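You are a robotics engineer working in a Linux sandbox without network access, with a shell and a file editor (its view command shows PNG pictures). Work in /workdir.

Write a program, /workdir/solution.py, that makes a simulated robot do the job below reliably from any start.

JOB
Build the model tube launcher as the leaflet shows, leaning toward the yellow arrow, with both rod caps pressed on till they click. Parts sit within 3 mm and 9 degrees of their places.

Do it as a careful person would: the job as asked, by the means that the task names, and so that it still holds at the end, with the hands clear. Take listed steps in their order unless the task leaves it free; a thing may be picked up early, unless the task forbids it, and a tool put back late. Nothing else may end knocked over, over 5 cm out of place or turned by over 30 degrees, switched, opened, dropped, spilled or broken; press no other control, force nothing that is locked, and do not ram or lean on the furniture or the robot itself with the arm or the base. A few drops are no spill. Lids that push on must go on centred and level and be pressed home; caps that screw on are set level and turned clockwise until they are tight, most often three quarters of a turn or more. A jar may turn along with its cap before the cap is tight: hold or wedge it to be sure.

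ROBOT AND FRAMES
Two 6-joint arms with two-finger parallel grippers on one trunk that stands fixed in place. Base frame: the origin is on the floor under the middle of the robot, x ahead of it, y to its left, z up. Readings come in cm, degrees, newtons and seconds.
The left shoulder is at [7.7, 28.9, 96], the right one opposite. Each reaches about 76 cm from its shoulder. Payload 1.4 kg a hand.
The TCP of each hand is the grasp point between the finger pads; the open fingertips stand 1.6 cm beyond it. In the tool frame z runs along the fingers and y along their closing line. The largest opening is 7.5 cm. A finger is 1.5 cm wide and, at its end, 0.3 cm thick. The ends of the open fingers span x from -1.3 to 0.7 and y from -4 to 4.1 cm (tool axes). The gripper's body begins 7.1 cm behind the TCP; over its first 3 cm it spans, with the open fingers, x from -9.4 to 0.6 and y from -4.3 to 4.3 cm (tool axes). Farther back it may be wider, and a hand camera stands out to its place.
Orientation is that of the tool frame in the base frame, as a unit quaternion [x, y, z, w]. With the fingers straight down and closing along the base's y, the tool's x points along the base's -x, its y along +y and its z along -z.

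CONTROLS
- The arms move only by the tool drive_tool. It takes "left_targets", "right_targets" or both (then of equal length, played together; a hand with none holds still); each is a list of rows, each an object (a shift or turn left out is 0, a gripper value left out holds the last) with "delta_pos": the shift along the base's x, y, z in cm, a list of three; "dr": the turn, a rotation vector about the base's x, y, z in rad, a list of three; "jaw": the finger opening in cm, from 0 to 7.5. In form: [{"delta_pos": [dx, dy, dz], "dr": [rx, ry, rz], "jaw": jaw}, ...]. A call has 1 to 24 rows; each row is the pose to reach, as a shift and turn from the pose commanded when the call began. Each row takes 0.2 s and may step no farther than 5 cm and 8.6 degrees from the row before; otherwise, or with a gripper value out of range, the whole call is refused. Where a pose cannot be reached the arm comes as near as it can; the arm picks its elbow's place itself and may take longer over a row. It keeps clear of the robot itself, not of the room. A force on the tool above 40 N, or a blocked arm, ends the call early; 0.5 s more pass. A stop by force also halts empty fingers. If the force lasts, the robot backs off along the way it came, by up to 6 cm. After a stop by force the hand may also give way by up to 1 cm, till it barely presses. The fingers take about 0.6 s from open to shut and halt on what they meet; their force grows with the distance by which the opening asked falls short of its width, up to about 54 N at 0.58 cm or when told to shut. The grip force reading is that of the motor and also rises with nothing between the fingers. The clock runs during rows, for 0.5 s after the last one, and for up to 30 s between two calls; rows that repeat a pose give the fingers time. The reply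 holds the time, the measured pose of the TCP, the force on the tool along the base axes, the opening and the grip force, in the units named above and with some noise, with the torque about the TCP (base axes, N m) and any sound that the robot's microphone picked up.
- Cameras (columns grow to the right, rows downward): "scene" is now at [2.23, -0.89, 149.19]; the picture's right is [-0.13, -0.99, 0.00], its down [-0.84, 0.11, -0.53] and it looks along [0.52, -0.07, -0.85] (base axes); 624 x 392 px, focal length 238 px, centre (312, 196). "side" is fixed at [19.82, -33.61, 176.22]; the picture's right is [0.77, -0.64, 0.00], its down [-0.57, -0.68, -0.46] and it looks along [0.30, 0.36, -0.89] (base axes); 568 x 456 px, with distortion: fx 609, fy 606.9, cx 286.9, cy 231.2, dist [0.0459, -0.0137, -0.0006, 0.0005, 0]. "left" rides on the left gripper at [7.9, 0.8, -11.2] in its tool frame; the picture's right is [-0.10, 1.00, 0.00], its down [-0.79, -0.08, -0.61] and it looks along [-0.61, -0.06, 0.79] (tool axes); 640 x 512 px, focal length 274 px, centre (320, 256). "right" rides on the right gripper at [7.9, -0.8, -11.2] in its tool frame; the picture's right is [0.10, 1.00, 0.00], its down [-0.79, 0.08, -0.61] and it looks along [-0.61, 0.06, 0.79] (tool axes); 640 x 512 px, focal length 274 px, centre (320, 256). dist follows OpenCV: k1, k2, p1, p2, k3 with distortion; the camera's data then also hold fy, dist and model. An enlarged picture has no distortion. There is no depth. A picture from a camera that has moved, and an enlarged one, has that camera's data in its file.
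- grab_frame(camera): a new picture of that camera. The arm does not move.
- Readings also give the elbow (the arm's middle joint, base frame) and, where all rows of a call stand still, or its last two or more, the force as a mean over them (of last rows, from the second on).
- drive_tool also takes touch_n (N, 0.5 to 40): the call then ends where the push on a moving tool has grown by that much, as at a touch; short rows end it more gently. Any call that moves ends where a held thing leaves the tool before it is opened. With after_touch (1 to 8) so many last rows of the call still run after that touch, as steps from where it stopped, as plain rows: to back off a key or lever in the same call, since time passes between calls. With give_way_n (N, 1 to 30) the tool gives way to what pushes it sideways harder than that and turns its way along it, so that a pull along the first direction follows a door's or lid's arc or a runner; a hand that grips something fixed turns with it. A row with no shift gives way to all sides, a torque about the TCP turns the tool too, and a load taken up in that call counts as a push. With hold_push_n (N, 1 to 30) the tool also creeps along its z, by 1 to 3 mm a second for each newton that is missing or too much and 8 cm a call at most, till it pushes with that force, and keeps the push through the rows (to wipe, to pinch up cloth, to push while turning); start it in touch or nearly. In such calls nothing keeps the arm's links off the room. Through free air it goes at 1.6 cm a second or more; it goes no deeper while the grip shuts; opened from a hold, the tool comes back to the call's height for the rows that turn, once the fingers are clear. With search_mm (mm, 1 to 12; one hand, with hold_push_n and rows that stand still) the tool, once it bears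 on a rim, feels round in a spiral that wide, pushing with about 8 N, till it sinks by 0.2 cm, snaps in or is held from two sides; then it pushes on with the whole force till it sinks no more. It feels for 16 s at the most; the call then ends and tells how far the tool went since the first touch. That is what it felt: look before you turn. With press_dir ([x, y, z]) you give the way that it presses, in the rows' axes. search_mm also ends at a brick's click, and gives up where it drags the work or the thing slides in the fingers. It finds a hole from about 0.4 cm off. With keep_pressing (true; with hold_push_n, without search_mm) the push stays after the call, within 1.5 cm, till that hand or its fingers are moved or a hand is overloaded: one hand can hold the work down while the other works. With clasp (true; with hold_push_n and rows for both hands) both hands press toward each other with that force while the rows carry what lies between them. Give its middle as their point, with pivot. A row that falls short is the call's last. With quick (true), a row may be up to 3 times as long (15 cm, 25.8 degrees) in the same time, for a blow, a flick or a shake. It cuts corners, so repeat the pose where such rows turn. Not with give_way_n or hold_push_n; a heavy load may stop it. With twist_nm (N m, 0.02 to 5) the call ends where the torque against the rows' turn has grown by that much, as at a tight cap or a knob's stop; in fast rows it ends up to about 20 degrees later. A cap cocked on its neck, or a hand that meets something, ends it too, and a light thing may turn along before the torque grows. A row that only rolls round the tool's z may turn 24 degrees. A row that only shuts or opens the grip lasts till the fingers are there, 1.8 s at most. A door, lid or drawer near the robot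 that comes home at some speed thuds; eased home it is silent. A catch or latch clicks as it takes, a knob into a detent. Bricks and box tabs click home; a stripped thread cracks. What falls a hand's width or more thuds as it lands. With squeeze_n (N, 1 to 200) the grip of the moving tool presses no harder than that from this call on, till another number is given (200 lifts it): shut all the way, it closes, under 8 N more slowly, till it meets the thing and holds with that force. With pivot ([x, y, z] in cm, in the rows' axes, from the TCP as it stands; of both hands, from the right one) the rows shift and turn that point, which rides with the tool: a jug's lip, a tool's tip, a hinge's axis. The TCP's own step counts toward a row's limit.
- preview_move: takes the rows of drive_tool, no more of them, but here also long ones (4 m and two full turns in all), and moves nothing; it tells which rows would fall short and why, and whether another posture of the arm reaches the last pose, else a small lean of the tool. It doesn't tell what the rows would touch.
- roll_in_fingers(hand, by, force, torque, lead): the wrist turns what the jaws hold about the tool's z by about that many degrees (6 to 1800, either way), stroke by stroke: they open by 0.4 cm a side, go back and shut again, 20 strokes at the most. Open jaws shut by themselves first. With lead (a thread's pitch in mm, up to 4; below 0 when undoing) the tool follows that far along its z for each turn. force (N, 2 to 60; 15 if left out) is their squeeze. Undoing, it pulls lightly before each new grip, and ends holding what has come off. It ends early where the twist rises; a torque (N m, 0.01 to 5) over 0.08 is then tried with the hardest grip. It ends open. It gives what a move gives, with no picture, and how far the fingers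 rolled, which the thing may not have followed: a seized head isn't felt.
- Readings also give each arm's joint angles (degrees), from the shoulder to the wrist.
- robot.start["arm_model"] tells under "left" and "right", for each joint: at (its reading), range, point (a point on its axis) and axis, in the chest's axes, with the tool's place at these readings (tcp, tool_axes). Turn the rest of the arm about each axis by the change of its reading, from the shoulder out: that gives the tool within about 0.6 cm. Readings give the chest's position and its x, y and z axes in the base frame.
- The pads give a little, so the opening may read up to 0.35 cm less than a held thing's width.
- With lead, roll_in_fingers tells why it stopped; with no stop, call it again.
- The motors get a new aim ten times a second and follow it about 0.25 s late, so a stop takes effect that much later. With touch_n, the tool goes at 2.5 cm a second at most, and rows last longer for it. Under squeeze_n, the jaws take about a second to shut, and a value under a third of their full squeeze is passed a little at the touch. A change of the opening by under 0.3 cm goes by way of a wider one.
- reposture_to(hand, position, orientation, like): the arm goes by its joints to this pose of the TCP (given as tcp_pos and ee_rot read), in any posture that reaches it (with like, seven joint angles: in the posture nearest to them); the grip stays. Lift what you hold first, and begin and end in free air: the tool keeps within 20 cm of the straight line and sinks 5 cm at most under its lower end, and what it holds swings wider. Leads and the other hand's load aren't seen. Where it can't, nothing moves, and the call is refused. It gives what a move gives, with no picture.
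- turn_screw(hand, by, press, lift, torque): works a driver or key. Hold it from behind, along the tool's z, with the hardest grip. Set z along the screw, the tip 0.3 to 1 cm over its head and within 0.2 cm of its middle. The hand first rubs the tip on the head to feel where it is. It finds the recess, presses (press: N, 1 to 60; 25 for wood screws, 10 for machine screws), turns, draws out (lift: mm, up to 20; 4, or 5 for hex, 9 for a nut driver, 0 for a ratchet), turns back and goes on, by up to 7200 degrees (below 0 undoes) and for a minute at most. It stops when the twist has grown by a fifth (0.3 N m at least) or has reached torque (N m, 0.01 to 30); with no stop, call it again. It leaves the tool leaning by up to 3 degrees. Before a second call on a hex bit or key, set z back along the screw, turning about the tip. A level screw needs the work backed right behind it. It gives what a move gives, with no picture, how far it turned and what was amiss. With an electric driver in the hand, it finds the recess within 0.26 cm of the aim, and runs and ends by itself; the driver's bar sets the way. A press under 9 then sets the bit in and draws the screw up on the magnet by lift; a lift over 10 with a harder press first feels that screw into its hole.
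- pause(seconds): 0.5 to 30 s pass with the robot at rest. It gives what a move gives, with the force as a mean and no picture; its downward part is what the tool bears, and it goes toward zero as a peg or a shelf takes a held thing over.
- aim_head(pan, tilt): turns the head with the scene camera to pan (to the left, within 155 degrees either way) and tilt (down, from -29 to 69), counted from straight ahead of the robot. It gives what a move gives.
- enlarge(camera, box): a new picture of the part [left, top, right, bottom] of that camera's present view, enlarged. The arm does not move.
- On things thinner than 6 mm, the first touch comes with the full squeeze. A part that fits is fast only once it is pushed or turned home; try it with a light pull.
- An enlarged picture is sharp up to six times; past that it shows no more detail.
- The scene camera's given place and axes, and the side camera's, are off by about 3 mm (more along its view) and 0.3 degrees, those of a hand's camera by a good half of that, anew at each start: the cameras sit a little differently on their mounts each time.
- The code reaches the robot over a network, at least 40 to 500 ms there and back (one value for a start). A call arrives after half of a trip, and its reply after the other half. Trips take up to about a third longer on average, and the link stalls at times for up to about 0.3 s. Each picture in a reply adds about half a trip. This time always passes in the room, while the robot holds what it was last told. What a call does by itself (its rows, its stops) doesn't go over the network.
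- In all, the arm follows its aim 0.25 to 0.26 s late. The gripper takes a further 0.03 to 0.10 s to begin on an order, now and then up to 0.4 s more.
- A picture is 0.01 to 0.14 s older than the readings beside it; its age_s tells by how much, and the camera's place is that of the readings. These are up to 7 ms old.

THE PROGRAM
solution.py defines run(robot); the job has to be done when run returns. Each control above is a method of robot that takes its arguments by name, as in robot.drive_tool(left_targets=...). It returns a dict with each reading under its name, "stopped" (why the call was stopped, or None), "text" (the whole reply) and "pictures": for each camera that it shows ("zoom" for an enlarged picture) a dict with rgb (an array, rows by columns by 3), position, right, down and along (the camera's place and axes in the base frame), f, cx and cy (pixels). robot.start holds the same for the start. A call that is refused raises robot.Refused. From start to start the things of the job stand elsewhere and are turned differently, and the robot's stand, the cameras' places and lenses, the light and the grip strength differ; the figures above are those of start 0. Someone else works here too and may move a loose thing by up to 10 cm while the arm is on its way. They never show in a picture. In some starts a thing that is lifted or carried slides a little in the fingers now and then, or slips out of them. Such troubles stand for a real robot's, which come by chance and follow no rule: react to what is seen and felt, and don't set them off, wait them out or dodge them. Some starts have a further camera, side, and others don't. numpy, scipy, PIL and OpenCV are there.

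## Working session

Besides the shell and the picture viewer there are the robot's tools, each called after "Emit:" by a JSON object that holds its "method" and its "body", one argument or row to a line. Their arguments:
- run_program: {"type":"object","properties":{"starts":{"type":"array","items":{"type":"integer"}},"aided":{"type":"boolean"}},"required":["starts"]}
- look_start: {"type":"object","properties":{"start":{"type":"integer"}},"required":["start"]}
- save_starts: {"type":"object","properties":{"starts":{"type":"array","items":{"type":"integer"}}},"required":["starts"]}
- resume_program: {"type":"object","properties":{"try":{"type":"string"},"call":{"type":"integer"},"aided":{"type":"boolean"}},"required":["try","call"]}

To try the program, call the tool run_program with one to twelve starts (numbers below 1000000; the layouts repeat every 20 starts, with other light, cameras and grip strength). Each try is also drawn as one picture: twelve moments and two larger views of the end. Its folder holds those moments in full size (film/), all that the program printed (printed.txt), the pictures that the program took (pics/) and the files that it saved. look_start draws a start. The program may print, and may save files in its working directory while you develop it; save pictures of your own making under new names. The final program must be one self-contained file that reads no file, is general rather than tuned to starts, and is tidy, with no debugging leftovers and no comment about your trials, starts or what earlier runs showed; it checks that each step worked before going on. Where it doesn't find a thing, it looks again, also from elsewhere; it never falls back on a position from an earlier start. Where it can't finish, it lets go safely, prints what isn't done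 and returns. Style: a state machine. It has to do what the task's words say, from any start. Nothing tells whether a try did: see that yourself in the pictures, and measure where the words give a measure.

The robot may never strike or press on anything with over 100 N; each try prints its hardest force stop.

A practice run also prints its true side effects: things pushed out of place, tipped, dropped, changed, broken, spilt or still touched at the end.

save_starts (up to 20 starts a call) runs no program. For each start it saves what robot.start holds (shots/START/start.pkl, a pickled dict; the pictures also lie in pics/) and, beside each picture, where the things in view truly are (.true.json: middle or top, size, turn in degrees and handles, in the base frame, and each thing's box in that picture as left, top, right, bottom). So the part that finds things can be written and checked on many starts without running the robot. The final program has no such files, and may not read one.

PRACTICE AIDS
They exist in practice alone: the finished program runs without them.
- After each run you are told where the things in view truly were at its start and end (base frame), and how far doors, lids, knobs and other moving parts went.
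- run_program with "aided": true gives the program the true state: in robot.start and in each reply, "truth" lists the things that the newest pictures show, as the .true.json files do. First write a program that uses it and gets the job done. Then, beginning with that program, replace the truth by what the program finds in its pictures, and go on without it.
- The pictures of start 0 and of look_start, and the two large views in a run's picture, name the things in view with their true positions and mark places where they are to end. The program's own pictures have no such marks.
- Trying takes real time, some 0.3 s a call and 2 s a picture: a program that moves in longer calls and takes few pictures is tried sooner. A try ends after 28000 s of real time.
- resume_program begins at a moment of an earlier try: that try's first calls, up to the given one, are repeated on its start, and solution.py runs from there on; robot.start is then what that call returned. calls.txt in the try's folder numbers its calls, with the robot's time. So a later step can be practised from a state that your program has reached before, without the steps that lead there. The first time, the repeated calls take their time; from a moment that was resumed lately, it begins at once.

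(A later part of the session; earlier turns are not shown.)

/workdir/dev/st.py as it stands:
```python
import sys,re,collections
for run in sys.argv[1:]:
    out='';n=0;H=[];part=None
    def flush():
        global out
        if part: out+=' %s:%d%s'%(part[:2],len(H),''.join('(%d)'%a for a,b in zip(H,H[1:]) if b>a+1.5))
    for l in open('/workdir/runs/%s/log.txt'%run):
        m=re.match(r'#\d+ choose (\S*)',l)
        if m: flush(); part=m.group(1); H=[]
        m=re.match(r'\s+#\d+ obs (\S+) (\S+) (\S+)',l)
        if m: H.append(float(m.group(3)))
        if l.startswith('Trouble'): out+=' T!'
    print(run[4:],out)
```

Emit:
{"method": "run_program", "body": {
  "starts": [27,28,29,30,31,32,33,34,35,36,37,39]
}}

```text
start 27: the program ran to its end; ended at 817 s after 371 calls; force stops 0; side effects: none; picture: runs/019_start27/film.png
truly, at the start (base frame, cm): launcher cradle middle [59.6, 22.0, 78.4], turned -90.0 degrees; breech plate middle [51.9, 22.0, 75.5], turned -90.0 degrees; spacer middle [44.0, -10.0, 76.1], turned -90.0 degrees; spacer middle [44.0, -15.5, 76.1], turned -90.0 degrees; guide plate middle [43.1, 22.0, 75.3], turned -90.0 degrees; red launch tube middle [58.0, -12.0, 80.3], turned -90.0 degrees; blue launch tube middle [58.0, -21.6, 80.3], turned -90.0 degrees; red launch tube middle [58.0, -16.8, 80.3], turned -90.0 degrees; blue launch tube middle [52.0, -16.8, 80.3], turned -90.0 degrees; red launch tube middle [52.0, -12.0, 80.3], turned -90.0 degrees; blue launch tube middle [52.0, -21.6, 80.3], turned -90.0 degrees; rod cap middle [44.0, -21.0, 75.6], turned -90.0 degrees; rod cap middle [44.0, -26.5, 75.6], turned -90.0 degrees; launcher mount middle [48.5, 3.0, 77.7], turned -90.0 degrees; teal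 t-shirt middle [44.8, -40.5, 76.2], its own corners (two of the hem, then the upper outer ends) [[49.9, -38.2, 74.3], [44.4, -41.1, 74.2], [41.6, -34.3, 74.1], [49.2, -52.0, 74.1]], the middle of its top edge [40.3, -44.0, 74.2], 22% lying open; launcher board middle [51.5, 3.0, 75.5], turned -90.0 degrees
truly, at the end (base frame, cm): launcher cradle middle [47.7, 3.1, 82.9], turned -90.0 degrees; breech plate middle [48.3, 3.0, 82.3], turned -90.0 degrees; spacer middle [47.4, 8.6, 84.1], turned -86.0 degrees; spacer middle [47.4, -2.5, 84.1], turned -86.0 degrees; guide plate middle [46.7, 3.0, 85.7], turned -90.0 degrees; red launch tube middle [47.5, 0.0, 87.3], turned -90.0 degrees; blue launch tube middle [44.8, 0.0, 86.1], turned -90.0 degrees; red launch tube middle [44.7, 3.0, 86.1], turned -89.0 degrees; blue launch tube middle [47.4, 3.0, 87.3], turned -90.0 degrees; red launch tube middle [47.4, 6.0, 87.3], turned -90.0 degrees; blue launch tube middle [44.7, 6.0, 86.1], turned -89.0 degrees; rod cap middle [46.1, 8.7, 87.1], turned -89.0 degrees; rod cap middle [46.1, -2.5, 87.1], turned -90.0 degrees; orange t-shirt middle [46.7, 46.5, 76.5], its own corners (two of the hem, then the upper outer ends) [[45.2, 42.7, 74.2], [50.2, 46.7, 77.9], [57.4, 48.7, 75.8], [36.2, 41.3, 74.1]], the middle of its top edge [52.0, 58.4, 74.5], 22% lying open; teal t-shirt middle [44.8, -40.5, 76.2], its own corners (two of the hem, then the upper outer ends) [[49.9, -38.2, 74.3], [44.4, -41.1, 74.2], [41.6, -34.3, 74.1], [49.2, -52.0, 74.1]], the middle of its top edge [40.3, -44.0, 74.2], 22% lying open
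Done. The cradle is 0.3 degrees off the arrow.

start 28: the program ran to its end; ended at 740 s after 356 calls; force stops 0; side effects: none; picture: runs/019_start28/film.png
truly, at the start (base frame, cm): launcher cradle middle [59.6, 22.0, 78.4], turned -90.0 degrees; breech plate middle [51.9, 22.0, 75.5], turned -90.0 degrees; spacer middle [44.0, -10.0, 76.1], turned -90.0 degrees; spacer middle [44.0, -15.5, 76.1], turned -90.0 degrees; guide plate middle [43.1, 22.0, 75.3], turned -90.0 degrees; red launch tube middle [58.0, -12.0, 80.3], turned -90.0 degrees; blue launch tube middle [58.0, -21.6, 80.3], turned -90.0 degrees; red launch tube middle [58.0, -16.8, 80.3], turned -90.0 degrees; blue launch tube middle [52.0, -16.8, 80.3], turned -90.0 degrees; red launch tube middle [52.0, -12.0, 80.3], turned -90.0 degrees; blue launch tube middle [52.0, -21.6, 80.3], turned -90.0 degrees; rod cap middle [44.0, -21.0, 75.6], turned -90.0 degrees; rod cap middle [44.0, -26.5, 75.6], turned -90.0 degrees; launcher mount middle [48.5, 3.0, 77.7], turned -90.0 degrees; teal t-shirt middle [44.8, -40.5, 76.2], its own corners (two of the hem, then the upper outer ends) [[49.9, -38.2, 74.3], [44.4, -41.1, 74.2], [41.6, -34.3, 74.1], [49.2, -52.0, 74.1]], the middle of its top edge [40.3, -44.0, 74.2], 22% lying open; launcher board middle [51.5, 3.0, 75.5], turned -90.0 degrees
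truly, at the end (base frame, cm): launcher cradle middle [47.7, 2.9, 82.9], turned -89.0 degrees; breech plate middle [48.2, 3.0, 82.3], turned -89.0 degrees; spacer middle [47.2, 8.5, 84.1], turned -88.0 degrees; spacer middle [47.5, -2.7, 84.1], turned -90.0 degrees; guide plate middle [46.6, 2.9, 85.8], turned -89.0 degrees; red launch tube middle [47.5, -0.1, 87.3], turned -89.0 degrees; blue launch tube middle [44.8, -0.2, 86.1], turned -89.0 degrees; red launch tube middle [44.7, 2.9, 86.1], turned -89.0 degrees; blue launch tube middle [47.4, 2.9, 87.3], turned -89.0 degrees; red launch tube middle [47.4, 5.9, 87.3], turned -89.0 degrees; blue launch tube middle [44.6, 5.9, 86.1], turned -88.0 degrees; rod cap middle [46.0, 8.5, 87.1], turned -88.0 degrees; rod cap middle [46.2, -2.7, 87.1], turned -90.0 degrees; teal t-shirt middle [44.8, -40.5, 76.2], its own corners (two of the hem, then the upper outer ends) [[49.9, -38.2, 74.3], [44.4, -41.1, 74.2], [41.6, -34.3, 74.1], [49.2, -52.0, 74.1]], the middle of its top edge [40.3, -44.0, 74.2], 22% lying open; orange t-shirt middle [46.7, 46.5, 76.5], its own corners (two of the hem, then the upper outer ends) [[45.2, 42.7, 74.2], [50.2, 46.7, 77.9], [57.4, 48.7, 75.8], [36.2, 41.3, 74.1]], the middle of its top edge [52.0, 58.4, 74.5], 22% lying open
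Done. The cradle is 1.1 degrees off the arrow.

start 29: the program ran to its end; ended at 744 s after 345 calls; force stops 0; side effects: none; picture: runs/019_start29/film.png
truly, at the start (base frame, cm): launcher cradle middle [59.6, 22.0, 78.4], turned -90.0 degrees; breech plate middle [51.9, 22.0, 75.5], turned -90.0 degrees; spacer middle [44.0, -10.0, 76.1], turned -90.0 degrees; spacer middle [44.0, -15.5, 76.1], turned -90.0 degrees; guide plate middle [43.1, 22.0, 75.3], turned -90.0 degrees; red launch tube middle [58.0, -12.0, 80.3], turned -90.0 degrees; blue launch tube middle [58.0, -21.6, 80.3], turned -90.0 degrees; red launch tube middle [58.0, -16.8, 80.3], turned -90.0 degrees; blue launch tube middle [52.0, -16.8, 80.3], turned -90.0 degrees; red launch tube middle [52.0, -12.0, 80.3], turned -90.0 degrees; blue launch tube middle [52.0, -21.6, 80.3], turned -90.0 degrees; rod cap middle [44.0, -21.0, 75.6], turned -90.0 degrees; rod cap middle [44.0, -26.5, 75.6], turned -90.0 degrees; teal t-shirt middle [44.8, -40.5, 76.2], its own corners (two of the hem, then the upper outer ends) [[49.9, -38.2, 74.3], [44.4, -41.1, 74.2], [41.6, -34.3, 74.1], [49.2, -52.0, 74.1]], the middle of its top edge [40.3, -44.0, 74.2], 22% lying open; launcher mount middle [48.5, 3.0, 77.7], turned -90.0 degrees; launcher board middle [51.5, 3.0, 75.5], turned -90.0 degrees
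truly, at the end (base frame, cm): launcher cradle middle [47.7, 3.0, 82.9], turned -91.0 degrees; breech plate middle [48.2, 3.1, 82.3], turned -91.0 degrees; spacer middle [47.4, 8.7, 84.1], turned -91.0 degrees; spacer middle [47.3, -2.5, 84.1], turned -91.0 degrees; guide plate middle [46.6, 3.0, 85.7], turned -91.0 degrees; red launch tube middle [47.4, 0.0, 87.3], turned -90.0 degrees; blue launch tube middle [44.7, 0.0, 86.1], turned -91.0 degrees; red launch tube middle [44.7, 3.0, 86.1], turned -91.0 degrees; blue launch tube middle [47.4, 3.0, 87.3], turned -90.0 degrees; red launch tube middle [47.5, 6.0, 87.3], turned -90.0 degrees; blue launch tube middle [44.7, 6.0, 86.1], turned -90.0 degrees; rod cap middle [46.1, 8.7, 87.1], turned -90.0 degrees; rod cap middle [46.0, -2.5, 87.1], turned -91.0 degrees; teal t-shirt middle [44.8, -40.5, 76.2], its own corners (two of the hem, then the upper outer ends) [[49.9, -38.2, 74.3], [44.4, -41.1, 74.2], [41.6, -34.3, 74.1], [49.2, -52.0, 74.1]], the middle of its top edge [40.3, -44.0, 74.2], 22% lying open; orange t-shirt middle [46.7, 46.5, 76.5], its own corners (two of the hem, then the upper outer ends) [[45.2, 42.7, 74.2], [50.2, 46.7, 77.9], [57.4, 48.7, 75.8], [36.2, 41.3, 74.1]], the middle of its top edge [52.0, 58.4, 74.5], 22% lying open
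Done. The cradle is 0.6 degrees off the arrow.

start 30: the program ran to its end; ended at 712 s after 354 calls; force stops 0; side effects: none; picture: runs/019_start30/film.png
truly, at the start (base frame, cm): launcher cradle middle [59.6, 22.0, 78.4], turned -90.0 degrees; breech plate middle [51.9, 22.0, 75.5], turned -90.0 degrees; spacer middle [44.0, -10.0, 76.1], turned -90.0 degrees; spacer middle [44.0, -15.5, 76.1], turned -90.0 degrees; guide plate middle [43.1, 22.0, 75.3], turned -90.0 degrees; red launch tube middle [58.0, -12.0, 80.3], turned -90.0 degrees; blue launch tube middle [58.0, -21.6, 80.3], turned -90.0 degrees; red launch tube middle [58.0, -16.8, 80.3], turned -90.0 degrees; blue launch tube middle [52.0, -16.8, 80.3], turned -90.0 degrees; red launch tube middle [52.0, -12.0, 80.3], turned -90.0 degrees; blue launch tube middle [52.0, -21.6, 80.3], turned -90.0 degrees; rod cap middle [44.0, -21.0, 75.6], turned -90.0 degrees; rod cap middle [44.0, -26.5, 75.6], turned -90.0 degrees; launcher mount middle [48.5, 3.0, 77.7], turned -90.0 degrees; launcher board middle [51.5, 3.0, 75.5], turned -90.0 degrees; teal t-shirt middle [44.8, -40.5, 76.2], its own corners (two of the hem, then the upper outer ends) [[49.9, -38.2, 74.3], [44.4, -41.1, 74.2], [41.6, -34.3, 74.1], [49.2, -52.0, 74.1]], the middle of its top edge [40.3, -44.0, 74.2], 22% lying open
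truly, at the end (base frame, cm): launcher cradle middle [47.7, 3.0, 82.9], turned -90.0 degrees; breech plate middle [48.2, 3.0, 82.3], turned -90.0 degrees; spacer middle [47.4, 8.6, 84.1], turned -92.0 degrees; spacer middle [47.4, -2.6, 84.1], turned -90.0 degrees; guide plate middle [46.6, 3.0, 85.7], turned -90.0 degrees; red launch tube middle [47.4, 0.0, 87.3], turned -90.0 degrees; blue launch tube middle [44.7, 0.0, 86.1], turned -90.0 degrees; red launch tube middle [44.7, 3.0, 86.1], turned -90.0 degrees; blue launch tube middle [47.4, 3.0, 87.3], turned -90.0 degrees; red launch tube middle [47.4, 6.0, 87.3], turned -90.0 degrees; blue launch tube middle [44.7, 6.0, 86.1], turned -89.0 degrees; rod cap middle [46.1, 8.6, 87.1], turned -91.0 degrees; rod cap middle [46.0, -2.6, 87.1], turned -91.0 degrees; teal t-shirt middle [44.8, -40.5, 76.2], its own corners (two of the hem, then the upper outer ends) [[49.9, -38.2, 74.3], [44.4, -41.1, 74.2], [41.6, -34.3, 74.1], [49.2, -52.0, 74.1]], the middle of its top edge [40.3, -44.0, 74.2], 22% lying open; orange t-shirt middle [46.7, 46.5, 76.5], its own corners (two of the hem, then the upper outer ends) [[45.2, 42.7, 74.2], [50.2, 46.7, 77.9], [57.4, 48.7, 75.8], [36.2, 41.3, 74.1]], the middle of its top edge [52.0, 58.4, 74.5], 22% lying open
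Done. The cradle is 0.4 degrees off the arrow.

start 31: the program ran to its end; ended at 709 s after 376 calls; force stops 0; side effects: none; picture: runs/019_start31/film.png
truly, at the start (base frame, cm): launcher cradle middle [59.6, 22.0, 78.4], turned -90.0 degrees; breech plate middle [51.9, 22.0, 75.5], turned -90.0 degrees; spacer middle [44.0, -10.0, 76.1], turned -90.0 degrees; spacer middle [44.0, -15.5, 76.1], turned -90.0 degrees; guide plate middle [43.1, 22.0, 75.3], turned -90.0 degrees; red launch tube middle [58.0, -12.0, 80.3], turned -90.0 degrees; blue launch tube middle [58.0, -21.6, 80.3], turned -90.0 degrees; red launch tube middle [58.0, -16.8, 80.3], turned -90.0 degrees; blue launch tube middle [52.0, -16.8, 80.3], turned -90.0 degrees; red launch tube middle [52.0, -12.0, 80.3], turned -90.0 degrees; blue launch tube middle [52.0, -21.6, 80.3], turned -90.0 degrees; rod cap middle [44.0, -21.0, 75.6], turned -90.0 degrees; rod cap middle [44.0, -26.5, 75.6], turned -90.0 degrees; teal t-shirt middle [44.8, -40.5, 76.2], its own corners (two of the hem, then the upper outer ends) [[49.9, -38.2, 74.3], [44.4, -41.1, 74.2], [41.6, -34.3, 74.1], [49.2, -52.0, 74.1]], the middle of its top edge [40.3, -44.0, 74.2], 22% lying open; launcher mount middle [48.5, 3.0, 77.7], turned -90.0 degrees; launcher board middle [51.5, 3.0, 75.5], turned -90.0 degrees
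truly, at the end (base frame, cm): launcher cradle middle [47.7, 3.1, 82.9], turned -90.0 degrees; breech plate middle [48.2, 3.1, 82.3], turned -90.0 degrees; spacer middle [47.4, 8.7, 84.1], turned -92.0 degrees; spacer middle [47.3, -2.5, 84.1], turned -92.0 degrees; guide plate middle [46.6, 3.1, 85.7], turned -90.0 degrees; red launch tube middle [47.4, 0.1, 87.3], turned -91.0 degrees; blue launch tube middle [44.7, 0.1, 86.1], turned -90.0 degrees; red launch tube middle [44.7, 3.1, 86.1], turned -90.0 degrees; blue launch tube middle [47.4, 3.1, 87.3], turned -90.0 degrees; red launch tube middle [47.4, 6.1, 87.3], turned -90.0 degrees; blue launch tube middle [44.7, 6.1, 86.1], turned -90.0 degrees; rod cap middle [46.1, 8.7, 87.1], turned -90.0 degrees; rod cap middle [46.0, -2.5, 87.1], turned -92.0 degrees; teal t-shirt middle [44.8, -40.5, 76.2], its own corners (two of the hem, then the upper outer ends) [[49.9, -38.2, 74.3], [44.4, -41.1, 74.2], [41.6, -34.3, 74.1], [49.2, -52.0, 74.1]], the middle of its top edge [40.3, -44.0, 74.2], 22% lying open; orange t-shirt middle [46.7, 46.5, 76.5], its own corners (two of the hem, then the upper outer ends) [[45.2, 42.7, 74.2], [50.2, 46.7, 77.9], [57.4, 48.7, 75.8], [36.2, 41.3, 74.1]], the middle of its top edge [52.0, 58.4, 74.5], 22% lying open
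Done. The cradle is 0.5 degrees off the arrow.

start 32: the program ran to its end; ended at 986 s after 522 calls; force stops 0; side effects: none; picture: runs/019_start32/film.png
truly, at the start (base frame, cm): launcher cradle middle [59.6, 22.0, 78.4], turned -90.0 degrees; breech plate middle [51.9, 22.0, 75.5], turned -90.0 degrees; spacer middle [44.0, -10.0, 76.1], turned -90.0 degrees; spacer middle [44.0, -15.5, 76.1], turned -90.0 degrees; guide plate middle [43.1, 22.0, 75.3], turned -90.0 degrees; red launch tube middle [58.0, -12.0, 80.3], turned -90.0 degrees; blue launch tube middle [58.0, -21.6, 80.3], turned -90.0 degrees; red launch tube middle [58.0, -16.8, 80.3], turned -90.0 degrees; blue launch tube middle [52.0, -16.8, 80.3], turned -90.0 degrees; red launch tube middle [52.0, -12.0, 80.3], turned -90.0 degrees; blue launch tube middle [52.0, -21.6, 80.3], turned -90.0 degrees; rod cap middle [44.0, -21.0, 75.6], turned -90.0 degrees; rod cap middle [44.0, -26.5, 75.6], turned -90.0 degrees; launcher mount middle [48.5, 3.0, 77.7], turned -90.0 degrees; teal t-shirt middle [44.8, -40.5, 76.2], its own corners (two of the hem, then the upper outer ends) [[49.9, -38.2, 74.3], [44.4, -41.1, 74.2], [41.6, -34.3, 74.1], [49.2, -52.0, 74.1]], the middle of its top edge [40.3, -44.0, 74.2], 22% lying open; launcher board middle [51.5, 3.0, 75.5], turned -90.0 degrees
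truly, at the end (base frame, cm): launcher cradle middle [49.1, 3.1, 83.9], turned -90.0 degrees; breech plate middle [49.4, 3.1, 83.1], turned -90.0 degrees; spacer middle [49.3, 8.7, 85.1], turned -90.0 degrees; spacer middle [49.3, -2.5, 85.1], turned -90.0 degrees; guide plate middle [49.1, 3.1, 86.9], turned -90.0 degrees; red launch tube middle [50.5, 0.1, 88.1], turned -90.0 degrees; blue launch tube middle [58.0, -21.6, 80.3], turned -90.0 degrees; red launch tube middle [58.0, -16.8, 80.3], turned -90.0 degrees; blue launch tube middle [50.4, 3.1, 88.1], turned -90.0 degrees; red launch tube middle [50.4, 6.1, 88.1], turned -90.0 degrees; blue launch tube middle [52.0, -21.6, 80.3], turned -90.0 degrees; rod cap middle [49.1, 8.7, 88.3], turned -89.0 degrees; rod cap middle [49.1, -2.5, 88.3], turned -88.0 degrees; teal t-shirt middle [44.8, -40.5, 76.2], its own corners (two of the hem, then the upper outer ends) [[49.9, -38.2, 74.3], [44.4, -41.1, 74.2], [41.6, -34.3, 74.1], [49.2, -52.0, 74.1]], the middle of its top edge [40.3, -44.0, 74.2], 22% lying open; orange t-shirt middle [46.7, 46.5, 76.5], its own corners (two of the hem, then the upper outer ends) [[45.2, 42.7, 74.2], [50.2, 46.7, 77.9], [57.4, 48.7, 75.8], [36.2, 41.3, 74.1]], the middle of its top edge [52.0, 58.4, 74.5], 22% lying open
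the launcher is not seen where it should be
Trouble: no arm reaches the blue tube and its place
Trouble: no arm reaches the blue tube and its place
Trouble: no arm reaches the blue tube and its place
Trouble: no arm reaches the blue tube and its place
Trouble: no arm reaches the blue tube and its place
Trouble: no arm reaches the blue tube and its place
Trouble: no arm reaches the blue tube and its place
Trouble: no arm reaches the blue tube and its place
Not done: blue tube, red tube, blue tube

start 33: the program ran to its end; ended at 715 s after 360 calls; force stops 0; side effects: none; picture: runs/019_start33/film.png
truly, at the start (base frame, cm): launcher cradle middle [59.6, 22.0, 78.4], turned -90.0 degrees; breech plate middle [51.9, 22.0, 75.5], turned -90.0 degrees; spacer middle [44.0, -10.0, 76.1], turned -90.0 degrees; spacer middle [44.0, -15.5, 76.1], turned -90.0 degrees; guide plate middle [43.1, 22.0, 75.3], turned -90.0 degrees; red launch tube middle [58.0, -12.0, 80.3], turned -90.0 degrees; blue launch tube middle [58.0, -21.6, 80.3], turned -90.0 degrees; red launch tube middle [58.0, -16.8, 80.3], turned -90.0 degrees; blue launch tube middle [52.0, -16.8, 80.3], turned -90.0 degrees; red launch tube middle [52.0, -12.0, 80.3], turned -90.0 degrees; blue launch tube middle [52.0, -21.6, 80.3], turned -90.0 degrees; rod cap middle [44.0, -21.0, 75.6], turned -90.0 degrees; rod cap middle [44.0, -26.5, 75.6], turned -90.0 degrees; teal t-shirt middle [44.8, -40.5, 76.2], its own corners (two of the hem, then the upper outer ends) [[49.9, -38.2, 74.3], [44.4, -41.1, 74.2], [41.6, -34.3, 74.1], [49.2, -52.0, 74.1]], the middle of its top edge [40.3, -44.0, 74.2], 22% lying open; launcher mount middle [48.5, 3.0, 77.7], turned -90.0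 degrees; launcher board middle [51.5, 3.0, 75.5], turned -90.0 degrees
truly, at the end (base frame, cm): launcher cradle middle [47.7, 3.0, 82.9], turned -91.0 degrees; breech plate middle [48.2, 3.0, 82.3], turned -91.0 degrees; spacer middle [47.4, 8.6, 84.1], turned -89.0 degrees; spacer middle [47.3, -2.6, 84.1], turned -90.0 degrees; guide plate middle [46.6, 3.0, 85.8], turned -91.0 degrees; red launch tube middle [47.4, 0.0, 87.3], turned -90.0 degrees; blue launch tube middle [44.7, 0.0, 86.1], turned -90.0 degrees; red launch tube middle [44.7, 3.0, 86.1], turned -90.0 degrees; blue launch tube middle [47.4, 3.0, 87.3], turned -90.0 degrees; red launch tube middle [47.4, 6.0, 87.3], turned -90.0 degrees; blue launch tube middle [44.7, 6.0, 86.1], turned -90.0 degrees; rod cap middle [46.1, 8.7, 87.1], turned -93.0 degrees; rod cap middle [46.0, -2.5, 87.1], turned -90.0 degrees; teal t-shirt middle [44.8, -40.5, 76.2], its own corners (two of the hem, then the upper outer ends) [[49.9, -38.2, 74.3], [44.4, -41.1, 74.2], [41.6, -34.3, 74.1], [49.2, -52.0, 74.1]], the middle of its top edge [40.3, -44.0, 74.2], 22% lying open; orange t-shirt middle [46.7, 46.5, 76.5], its own corners (two of the hem, then the upper outer ends) [[45.2, 42.7, 74.2], [50.2, 46.7, 77.9], [57.4, 48.7, 75.8], [36.2, 41.3, 74.1]], the middle of its top edge [52.0, 58.4, 74.5], 22% lying open
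Done. The cradle is 0.2 degrees off the arrow.

start 34: the program ran to its end; ended at 710 s after 368 calls; force stops 0; side effects: none; picture: runs/019_start34/film.png
truly, at the start (base frame, cm): launcher cradle middle [59.6, 22.0, 78.4], turned -90.0 degrees; breech plate middle [51.9, 22.0, 75.5], turned -90.0 degrees; spacer middle [44.0, -10.0, 76.1], turned -90.0 degrees; spacer middle [44.0, -15.5, 76.1], turned -90.0 degrees; guide plate middle [43.1, 22.0, 75.3], turned -90.0 degrees; red launch tube middle [58.0, -12.0, 80.3], turned -90.0 degrees; blue launch tube middle [58.0, -21.6, 80.3], turned -90.0 degrees; red launch tube middle [58.0, -16.8, 80.3], turned -90.0 degrees; blue launch tube middle [52.0, -16.8, 80.3], turned -90.0 degrees; red launch tube middle [52.0, -12.0, 80.3], turned -90.0 degrees; blue launch tube middle [52.0, -21.6, 80.3], turned -90.0 degrees; rod cap middle [44.0, -21.0, 75.6], turned -90.0 degrees; rod cap middle [44.0, -26.5, 75.6], turned -90.0 degrees; launcher mount middle [48.5, 3.0, 77.7], turned -90.0 degrees; teal t-shirt middle [44.8, -40.5, 76.2], its own corners (two of the hem, then the upper outer ends) [[49.9, -38.2, 74.3], [44.4, -41.1, 74.2], [41.6, -34.3, 74.1], [49.2, -52.0, 74.1]], the middle of its top edge [40.3, -44.0, 74.2], 22% lying open; launcher board middle [51.5, 3.0, 75.5], turned -90.0 degrees
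truly, at the end (base frame, cm): launcher cradle middle [47.7, 3.0, 82.9], turned -90.0 degrees; breech plate middle [48.2, 3.0, 82.3], turned -90.0 degrees; spacer middle [47.4, -2.6, 84.1], turned -90.0 degrees; guide plate middle [46.6, 3.0, 85.8], turned -90.0 degrees; red launch tube middle [47.4, 0.0, 87.3], turned -89.0 degrees; blue launch tube middle [44.7, 0.0, 86.1], turned -90.0 degrees; red launch tube middle [44.6, 2.9, 86.1], turned -90.0 degrees; blue launch tube middle [47.4, 3.0, 87.3], turned -89.0 degrees; red launch tube middle [47.3, 6.0, 87.3], turned -89.0 degrees; blue launch tube middle [44.6, 6.0, 86.1], turned -89.0 degrees; rod cap middle [46.0, 8.6, 87.1], turned -90.0 degrees; rod cap middle [46.1, -2.6, 87.1], turned -89.0 degrees; teal t-shirt middle [44.8, -40.5, 76.2], its own corners (two of the hem, then the upper outer ends) [[49.9, -38.2, 74.3], [44.4, -41.1, 74.2], [41.6, -34.3, 74.1], [49.2, -52.0, 74.1]], the middle of its top edge [40.3, -44.0, 74.2], 22% lying open; orange t-shirt middle [46.7, 46.5, 76.5], its own corners (two of the hem, then the upper outer ends) [[45.2, 42.7, 74.2], [50.2, 46.7, 77.9], [57.4, 48.7, 75.8], [36.2, 41.3, 74.1]], the middle of its top edge [52.0, 58.4, 74.5], 22% lying open
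Done. The cradle is 0.4 degrees off the arrow.

start 35: the program ran to its end; ended at 743 s after 367 calls; force stops 0; side effects: none; picture: runs/019_start35/film.png
truly, at the start (base frame, cm): launcher cradle middle [59.6, 22.0, 78.4], turned -90.0 degrees; breech plate middle [51.9, 22.0, 75.5], turned -90.0 degrees; spacer middle [44.0, -10.0, 76.1], turned -90.0 degrees; spacer middle [44.0, -15.5, 76.1], turned -90.0 degrees; guide plate middle [43.1, 22.0, 75.3], turned -90.0 degrees; red launch tube middle [58.0, -12.0, 80.3], turned -90.0 degrees; blue launch tube middle [58.0, -21.6, 80.3], turned -90.0 degrees; red launch tube middle [58.0, -16.8, 80.3], turned -90.0 degrees; blue launch tube middle [52.0, -16.8, 80.3], turned -90.0 degrees; red launch tube middle [52.0, -12.0, 80.3], turned -90.0 degrees; blue launch tube middle [52.0, -21.6, 80.3], turned -90.0 degrees; rod cap middle [44.0, -21.0, 75.6], turned -90.0 degrees; rod cap middle [44.0, -26.5, 75.6], turned -90.0 degrees; launcher mount middle [48.5, 3.0, 77.7], turned -90.0 degrees; launcher board middle [51.5, 3.0, 75.5], turned -90.0 degrees; teal t-shirt middle [44.8, -40.5, 76.2], its own corners (two of the hem, then the upper outer ends) [[49.9, -38.2, 74.3], [44.4, -41.1, 74.2], [41.6, -34.3, 74.1], [49.2, -52.0, 74.1]], the middle of its top edge [40.3, -44.0, 74.2], 22% lying open
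truly, at the end (base frame, cm): launcher cradle middle [47.7, 3.1, 82.9], turned -90.0 degrees; breech plate middle [48.2, 3.0, 82.3], turned -90.0 degrees; spacer middle [47.4, 8.7, 84.1], turned -90.0 degrees; spacer middle [47.4, -2.6, 84.1], turned -91.0 degrees; guide plate middle [46.6, 3.1, 85.7], turned -90.0 degrees; red launch tube middle [47.5, 0.1, 87.3], turned -90.0 degrees; blue launch tube middle [44.7, 0.1, 86.1], turned -91.0 degrees; red launch tube middle [44.7, 3.1, 86.1], turned -90.0 degrees; blue launch tube middle [47.4, 3.1, 87.3], turned -90.0 degrees; red launch tube middle [47.4, 6.1, 87.3], turned -90.0 degrees; blue launch tube middle [44.7, 6.1, 86.1], turned -88.0 degrees; rod cap middle [46.0, 8.6, 87.1], turned -89.0 degrees; rod cap middle [46.1, -2.6, 87.1], turned -89.0 degrees; teal t-shirt middle [44.8, -40.5, 76.2], its own corners (two of the hem, then the upper outer ends) [[49.9, -38.2, 74.3], [44.4, -41.1, 74.2], [41.6, -34.3, 74.1], [49.2, -52.0, 74.1]], the middle of its top edge [40.3, -44.0, 74.2], 22% lying open; orange t-shirt middle [46.7, 46.5, 76.5], its own corners (two of the hem, then the upper outer ends) [[45.2, 42.7, 74.2], [50.2, 46.7, 77.9], [57.4, 48.7, 75.8], [36.2, 41.3, 74.1]], the middle of its top edge [52.0, 58.4, 74.5], 22% lying open
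Done. The cradle is 0.4 degrees off the arrow.

start 36: the program ran to its end; ended at 800 s after 412 calls; force stops 0; side effects: none; picture: runs/019_start36/film.png
truly, at the start (base frame, cm): launcher cradle middle [59.6, 22.0, 78.4], turned -90.0 degrees; breech plate middle [51.9, 22.0, 75.5], turned -90.0 degrees; spacer middle [44.0, -10.0, 76.1], turned -90.0 degrees; spacer middle [44.0, -15.5, 76.1], turned -90.0 degrees; guide plate middle [43.1, 22.0, 75.3], turned -90.0 degrees; red launch tube middle [58.0, -12.0, 80.3], turned -90.0 degrees; blue launch tube middle [58.0, -21.6, 80.3], turned -90.0 degrees; red launch tube middle [58.0, -16.8, 80.3], turned -90.0 degrees; blue launch tube middle [52.0, -16.8, 80.3], turned -90.0 degrees; red launch tube middle [52.0, -12.0, 80.3], turned -90.0 degrees; blue launch tube middle [52.0, -21.6, 80.3], turned -90.0 degrees; rod cap middle [44.0, -21.0, 75.6], turned -90.0 degrees; rod cap middle [44.0, -26.5, 75.6], turned -90.0 degrees; launcher mount middle [48.5, 3.0, 77.7], turned -90.0 degrees; teal t-shirt middle [44.8, -40.5, 76.2], its own corners (two of the hem, then the upper outer ends) [[49.9, -38.2, 74.3], [44.4, -41.1, 74.2], [41.6, -34.3, 74.1], [49.2, -52.0, 74.1]], the middle of its top edge [40.3, -44.0, 74.2], 22% lying open; launcher board middle [51.5, 3.0, 75.5], turned -90.0 degrees
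truly, at the end (base frame, cm): launcher cradle middle [47.7, 3.0, 82.9], turned -89.0 degrees; breech plate middle [48.2, 3.1, 82.3], turned -89.0 degrees; spacer middle [47.3, 8.6, 84.1], turned -87.0 degrees; spacer middle [47.4, -2.6, 84.1], turned -87.0 degrees; guide plate middle [46.6, 3.0, 85.7], turned -89.0 degrees; red launch tube middle [47.4, 0.0, 87.3], turned -88.0 degrees; blue launch tube middle [44.7, 0.0, 86.1], turned -89.0 degrees; red launch tube middle [44.6, 3.0, 86.1], turned -89.0 degrees; blue launch tube middle [47.4, 3.1, 87.3], turned -89.0 degrees; red launch tube middle [47.3, 6.1, 87.3], turned -89.0 degrees; blue launch tube middle [44.6, 6.0, 86.1], turned -87.0 degrees; rod cap middle [46.0, 8.6, 87.1], turned -89.0 degrees; rod cap middle [46.1, -2.6, 87.1], turned -89.0 degrees; teal t-shirt middle [44.8, -40.5, 76.2], its own corners (two of the hem, then the upper outer ends) [[49.9, -38.2, 74.3], [44.4, -41.1, 74.2], [41.6, -34.3, 74.1], [49.2, -52.0, 74.1]], the middle of its top edge [40.3, -44.0, 74.2], 22% lying open; orange t-shirt middle [46.7, 46.5, 76.5], its own corners (two of the hem, then the upper outer ends) [[45.2, 42.7, 74.2], [50.2, 46.7, 77.9], [57.4, 48.7, 75.8], [36.2, 41.3, 74.1]], the middle of its top edge [52.0, 58.4, 74.5], 22% lying open
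Trouble: the launcher is not seen where it should be
Trouble: the launcher is not seen where it should be
Done. The cradle is 1.0 degrees off the arrow.

start 37: the program ran to its end; ended at 715 s after 358 calls; force stops 0; side effects: none; picture: runs/019_start37/film.png
truly, at the start (base frame, cm): launcher cradle middle [59.6, 22.0, 78.4], turned -90.0 degrees; breech plate middle [51.9, 22.0, 75.5], turned -90.0 degrees; spacer middle [44.0, -10.0, 76.1], turned -90.0 degrees; spacer middle [44.0, -15.5, 76.1], turned -90.0 degrees; guide plate middle [43.1, 22.0, 75.3], turned -90.0 degrees; red launch tube middle [58.0, -12.0, 80.3], turned -90.0 degrees; blue launch tube middle [58.0, -21.6, 80.3], turned -90.0 degrees; red launch tube middle [58.0, -16.8, 80.3], turned -90.0 degrees; blue launch tube middle [52.0, -16.8, 80.3], turned -90.0 degrees; red launch tube middle [52.0, -12.0, 80.3], turned -90.0 degrees; blue launch tube middle [52.0, -21.6, 80.3], turned -90.0 degrees; rod cap middle [44.0, -21.0, 75.6], turned -90.0 degrees; rod cap middle [44.0, -26.5, 75.6], turned -90.0 degrees; teal t-shirt middle [44.8, -40.5, 76.2], its own corners (two of the hem, then the upper outer ends) [[49.9, -38.2, 74.3], [44.4, -41.1, 74.2], [41.6, -34.3, 74.1], [49.2, -52.0, 74.1]], the middle of its top edge [40.3, -44.0, 74.2], 22% lying open; launcher mount middle [48.5, 3.0, 77.7], turned -90.0 degrees; launcher board middle [51.5, 3.0, 75.5], turned -90.0 degrees
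truly, at the end (base frame, cm): launcher cradle middle [47.7, 3.0, 82.9], turned -90.0 degrees; breech plate middle [48.2, 3.0, 82.3], turned -90.0 degrees; spacer middle [47.4, 8.6, 84.1], turned -92.0 degrees; spacer middle [47.3, -2.6, 84.1], turned -91.0 degrees; guide plate middle [46.6, 3.0, 85.7], turned -90.0 degrees; red launch tube middle [47.4, 0.0, 87.3], turned -90.0 degrees; blue launch tube middle [44.7, 0.1, 86.1], turned -92.0 degrees; red launch tube middle [44.7, 3.0, 86.1], turned -91.0 degrees; blue launch tube middle [47.4, 3.0, 87.3], turned -90.0 degrees; red launch tube middle [47.4, 6.0, 87.3], turned -90.0 degrees; blue launch tube middle [44.7, 6.0, 86.1], turned -90.0 degrees; rod cap middle [46.1, 8.6, 87.1], turned -90.0 degrees; rod cap middle [46.0, -2.6, 87.1], turned -90.0 degrees; teal t-shirt middle [44.8, -40.5, 76.2], its own corners (two of the hem, then the upper outer ends) [[49.9, -38.2, 74.3], [44.4, -41.1, 74.2], [41.6, -34.3, 74.1], [49.2, -52.0, 74.1]], the middle of its top edge [40.3, -44.0, 74.2], 22% lying open; orange t-shirt middle [46.7, 46.5, 76.5], its own corners (two of the hem, then the upper outer ends) [[45.2, 42.7, 74.2], [50.2, 46.7, 77.9], [57.4, 48.7, 75.8], [36.2, 41.3, 74.1]], the middle of its top edge [52.0, 58.4, 74.5], 22% lying open
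Done. The cradle is 0.4 degrees off the arrow.

start 39: the program ran to its end; ended at 691 s after 351 calls; force stops 0; side effects: none; picture: runs/019_start39/film.png
truly, at the start (base frame, cm): launcher cradle middle [59.6, 22.0, 78.4], turned -90.0 degrees; breech plate middle [51.9, 22.0, 75.5], turned -90.0 degrees; spacer middle [44.0, -10.0, 76.1], turned -90.0 degrees; spacer middle [44.0, -15.5, 76.1], turned -90.0 degrees; guide plate middle [43.1, 22.0, 75.3], turned -90.0 degrees; red launch tube middle [58.0, -12.0, 80.3], turned -90.0 degrees; blue launch tube middle [58.0, -21.6, 80.3], turned -90.0 degrees; red launch tube middle [58.0, -16.8, 80.3], turned -90.0 degrees; blue launch tube middle [52.0, -16.8, 80.3], turned -90.0 degrees; red launch tube middle [52.0, -12.0, 80.3], turned -90.0 degrees; blue launch tube middle [52.0, -21.6, 80.3], turned -90.0 degrees; rod cap middle [44.0, -21.0, 75.6], turned -90.0 degrees; rod cap middle [44.0, -26.5, 75.6], turned -90.0 degrees; launcher mount middle [48.5, 3.0, 77.7], turned -90.0 degrees; teal t-shirt middle [44.8, -40.5, 76.2], its own corners (two of the hem, then the upper outer ends) [[49.9, -38.2, 74.3], [44.4, -41.1, 74.2], [41.6, -34.3, 74.1], [49.2, -52.0, 74.1]], the middle of its top edge [40.3, -44.0, 74.2], 22% lying open; launcher board middle [51.5, 3.0, 75.5], turned -90.0 degrees
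truly, at the end (base frame, cm): launcher cradle middle [47.7, 3.0, 82.9], turned -90.0 degrees; breech plate middle [48.2, 3.1, 82.3], turned -90.0 degrees; spacer middle [47.4, 8.6, 84.1], turned -92.0 degrees; spacer middle [47.4, -2.6, 84.1], turned -88.0 degrees; guide plate middle [46.6, 3.1, 85.7], turned -90.0 degrees; red launch tube middle [47.4, 0.1, 87.3], turned -90.0 degrees; blue launch tube middle [44.7, 0.1, 86.1], turned -91.0 degrees; red launch tube middle [44.7, 3.1, 86.1], turned -90.0 degrees; blue launch tube middle [47.4, 3.1, 87.3], turned -90.0 degrees; red launch tube middle [47.4, 6.1, 87.3], turned -90.0 degrees; blue launch tube middle [44.7, 6.1, 86.1], turned -90.0 degrees; rod cap middle [46.1, 8.6, 87.1], turned -90.0 degrees; rod cap middle [46.1, -2.6, 87.1], turned -91.0 degrees; teal t-shirt middle [44.8, -40.5, 76.2], its own corners (two of the hem, then the upper outer ends) [[49.9, -38.2, 74.3], [44.4, -41.1, 74.2], [41.6, -34.3, 74.1], [49.2, -52.0, 74.1]], the middle of its top edge [40.3, -44.0, 74.2], 22% lying open; orange t-shirt middle [46.7, 46.5, 76.5], its own corners (two of the hem, then the upper outer ends) [[45.2, 42.7, 74.2], [50.2, 46.7, 77.9], [57.4, 48.7, 75.8], [36.2, 41.3, 74.1]], the middle of its top edge [52.0, 58.4, 74.5], 22% lying open
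Done. The cradle is 0.4 degrees off the arrow.
```

```bash
cd /workdir; python3 dev/st.py 019_start{27,28,29,30,31,32,33,34,35,36,37,39}; grep -n "Trouble" runs/019_start32/log.txt | head; grep -A14 "choose red" runs/019_start32/log.txt | head -3
```

```text
start27  cr:5 br:7 sp:9 sp:6 gu:5 ro:7 ro:4 re:8 bl:7 re:14(46) bl:6 re:8(47) bl:7
start28  cr:4 br:9 sp:7 sp:5 gu:5 ro:5 ro:4 re:9(47) bl:6 re:6 bl:6 re:7 bl:7
start29  cr:4 br:6 sp:7(50) sp:8 gu:5 ro:5 ro:4 re:7 bl:6 re:7 bl:6 re:9(49) bl:6
start30  cr:5 br:7 sp:6 sp:8(50) gu:4 ro:4 ro:5 re:6 bl:6 re:6 bl:6 re:6 bl:8
start31  cr:4 br:7 sp:5 sp:7(48) gu:8(24)(23) ro:8(12) ro:4 re:6 bl:14 re:7 bl:6 re:7 bl:6
start32  cr:6(14) T! br:0 br:6 sp:6 sp:6 gu:4 ro:4 ro:4 re:16 T! T! T! T! bl:93(3)(2) T! re:23(51)(51)(50)(50)(50) T! bl:0 T! bl:0 T! bl:0 T! bl:0 T! bl:0 T! bl:0 T! bl:0 T!
start33  cr:5 br:7 sp:6 sp:5 gu:5 ro:4 ro:5 re:6 bl:11(47) re:6 bl:7 re:7 bl:6
start34  cr:5 br:7 sp:6(49) sp:5 gu:4 ro:4 ro:4 re:6 bl:11 re:6 bl:11 re:6 bl:8(47)
start35  cr:6 br:13(64)(62) sp:5 sp:10(47) gu:4 ro:6(14) ro:6(10) re:8 bl:8(47) re:6 bl:6 re:8 bl:6
start36  cr:5 br:8 sp:5 sp:6 gu:5(25) ro:4 ro:4 re:6 bl:23(12) T! T! re:13(45)(45) bl:6 re:12(46)(48) bl:8
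start37  cr:4 br:7 sp:8 sp:6 gu:4 ro:5 ro:4 re:13(47) bl:6 re:11(46) bl:6 re:6 bl:6
start39  cr:7(14) br:8 sp:6(50) sp:6 gu:7(2) ro:4 ro:5 re:6 bl:8 re:6 bl:6 re:8(49) bl:6
19:Trouble: the breech plate is not where it was
149:Trouble: the blue tube does not go in
183:Trouble: the blue tube does not go in
217:Trouble: the blue tube does not go in
220:Trouble: the launcher is not seen where it should be
234:Trouble: the launcher is not seen where it should be
256:Trouble: no arm reaches the blue tube and its place
261:Trouble: no arm reaches the blue tube and its place
266:Trouble: no arm reaches the blue tube and its place
271:Trouble: no arm reaches the blue tube and its place
#191 choose red tube t=399 
  #193 see -28.0 2.6 -46.7 r -0.7 0.0 0.3  (0.95/134 -0.4 -2.8 -2.2 r -0.5 -0.1 0)
  #195 see -6.4 1.9 -9.2 r -0.6 -0.2 0.0  (0.96/137 -0.3 0.4 0 r 0 0.1 0.0)
```

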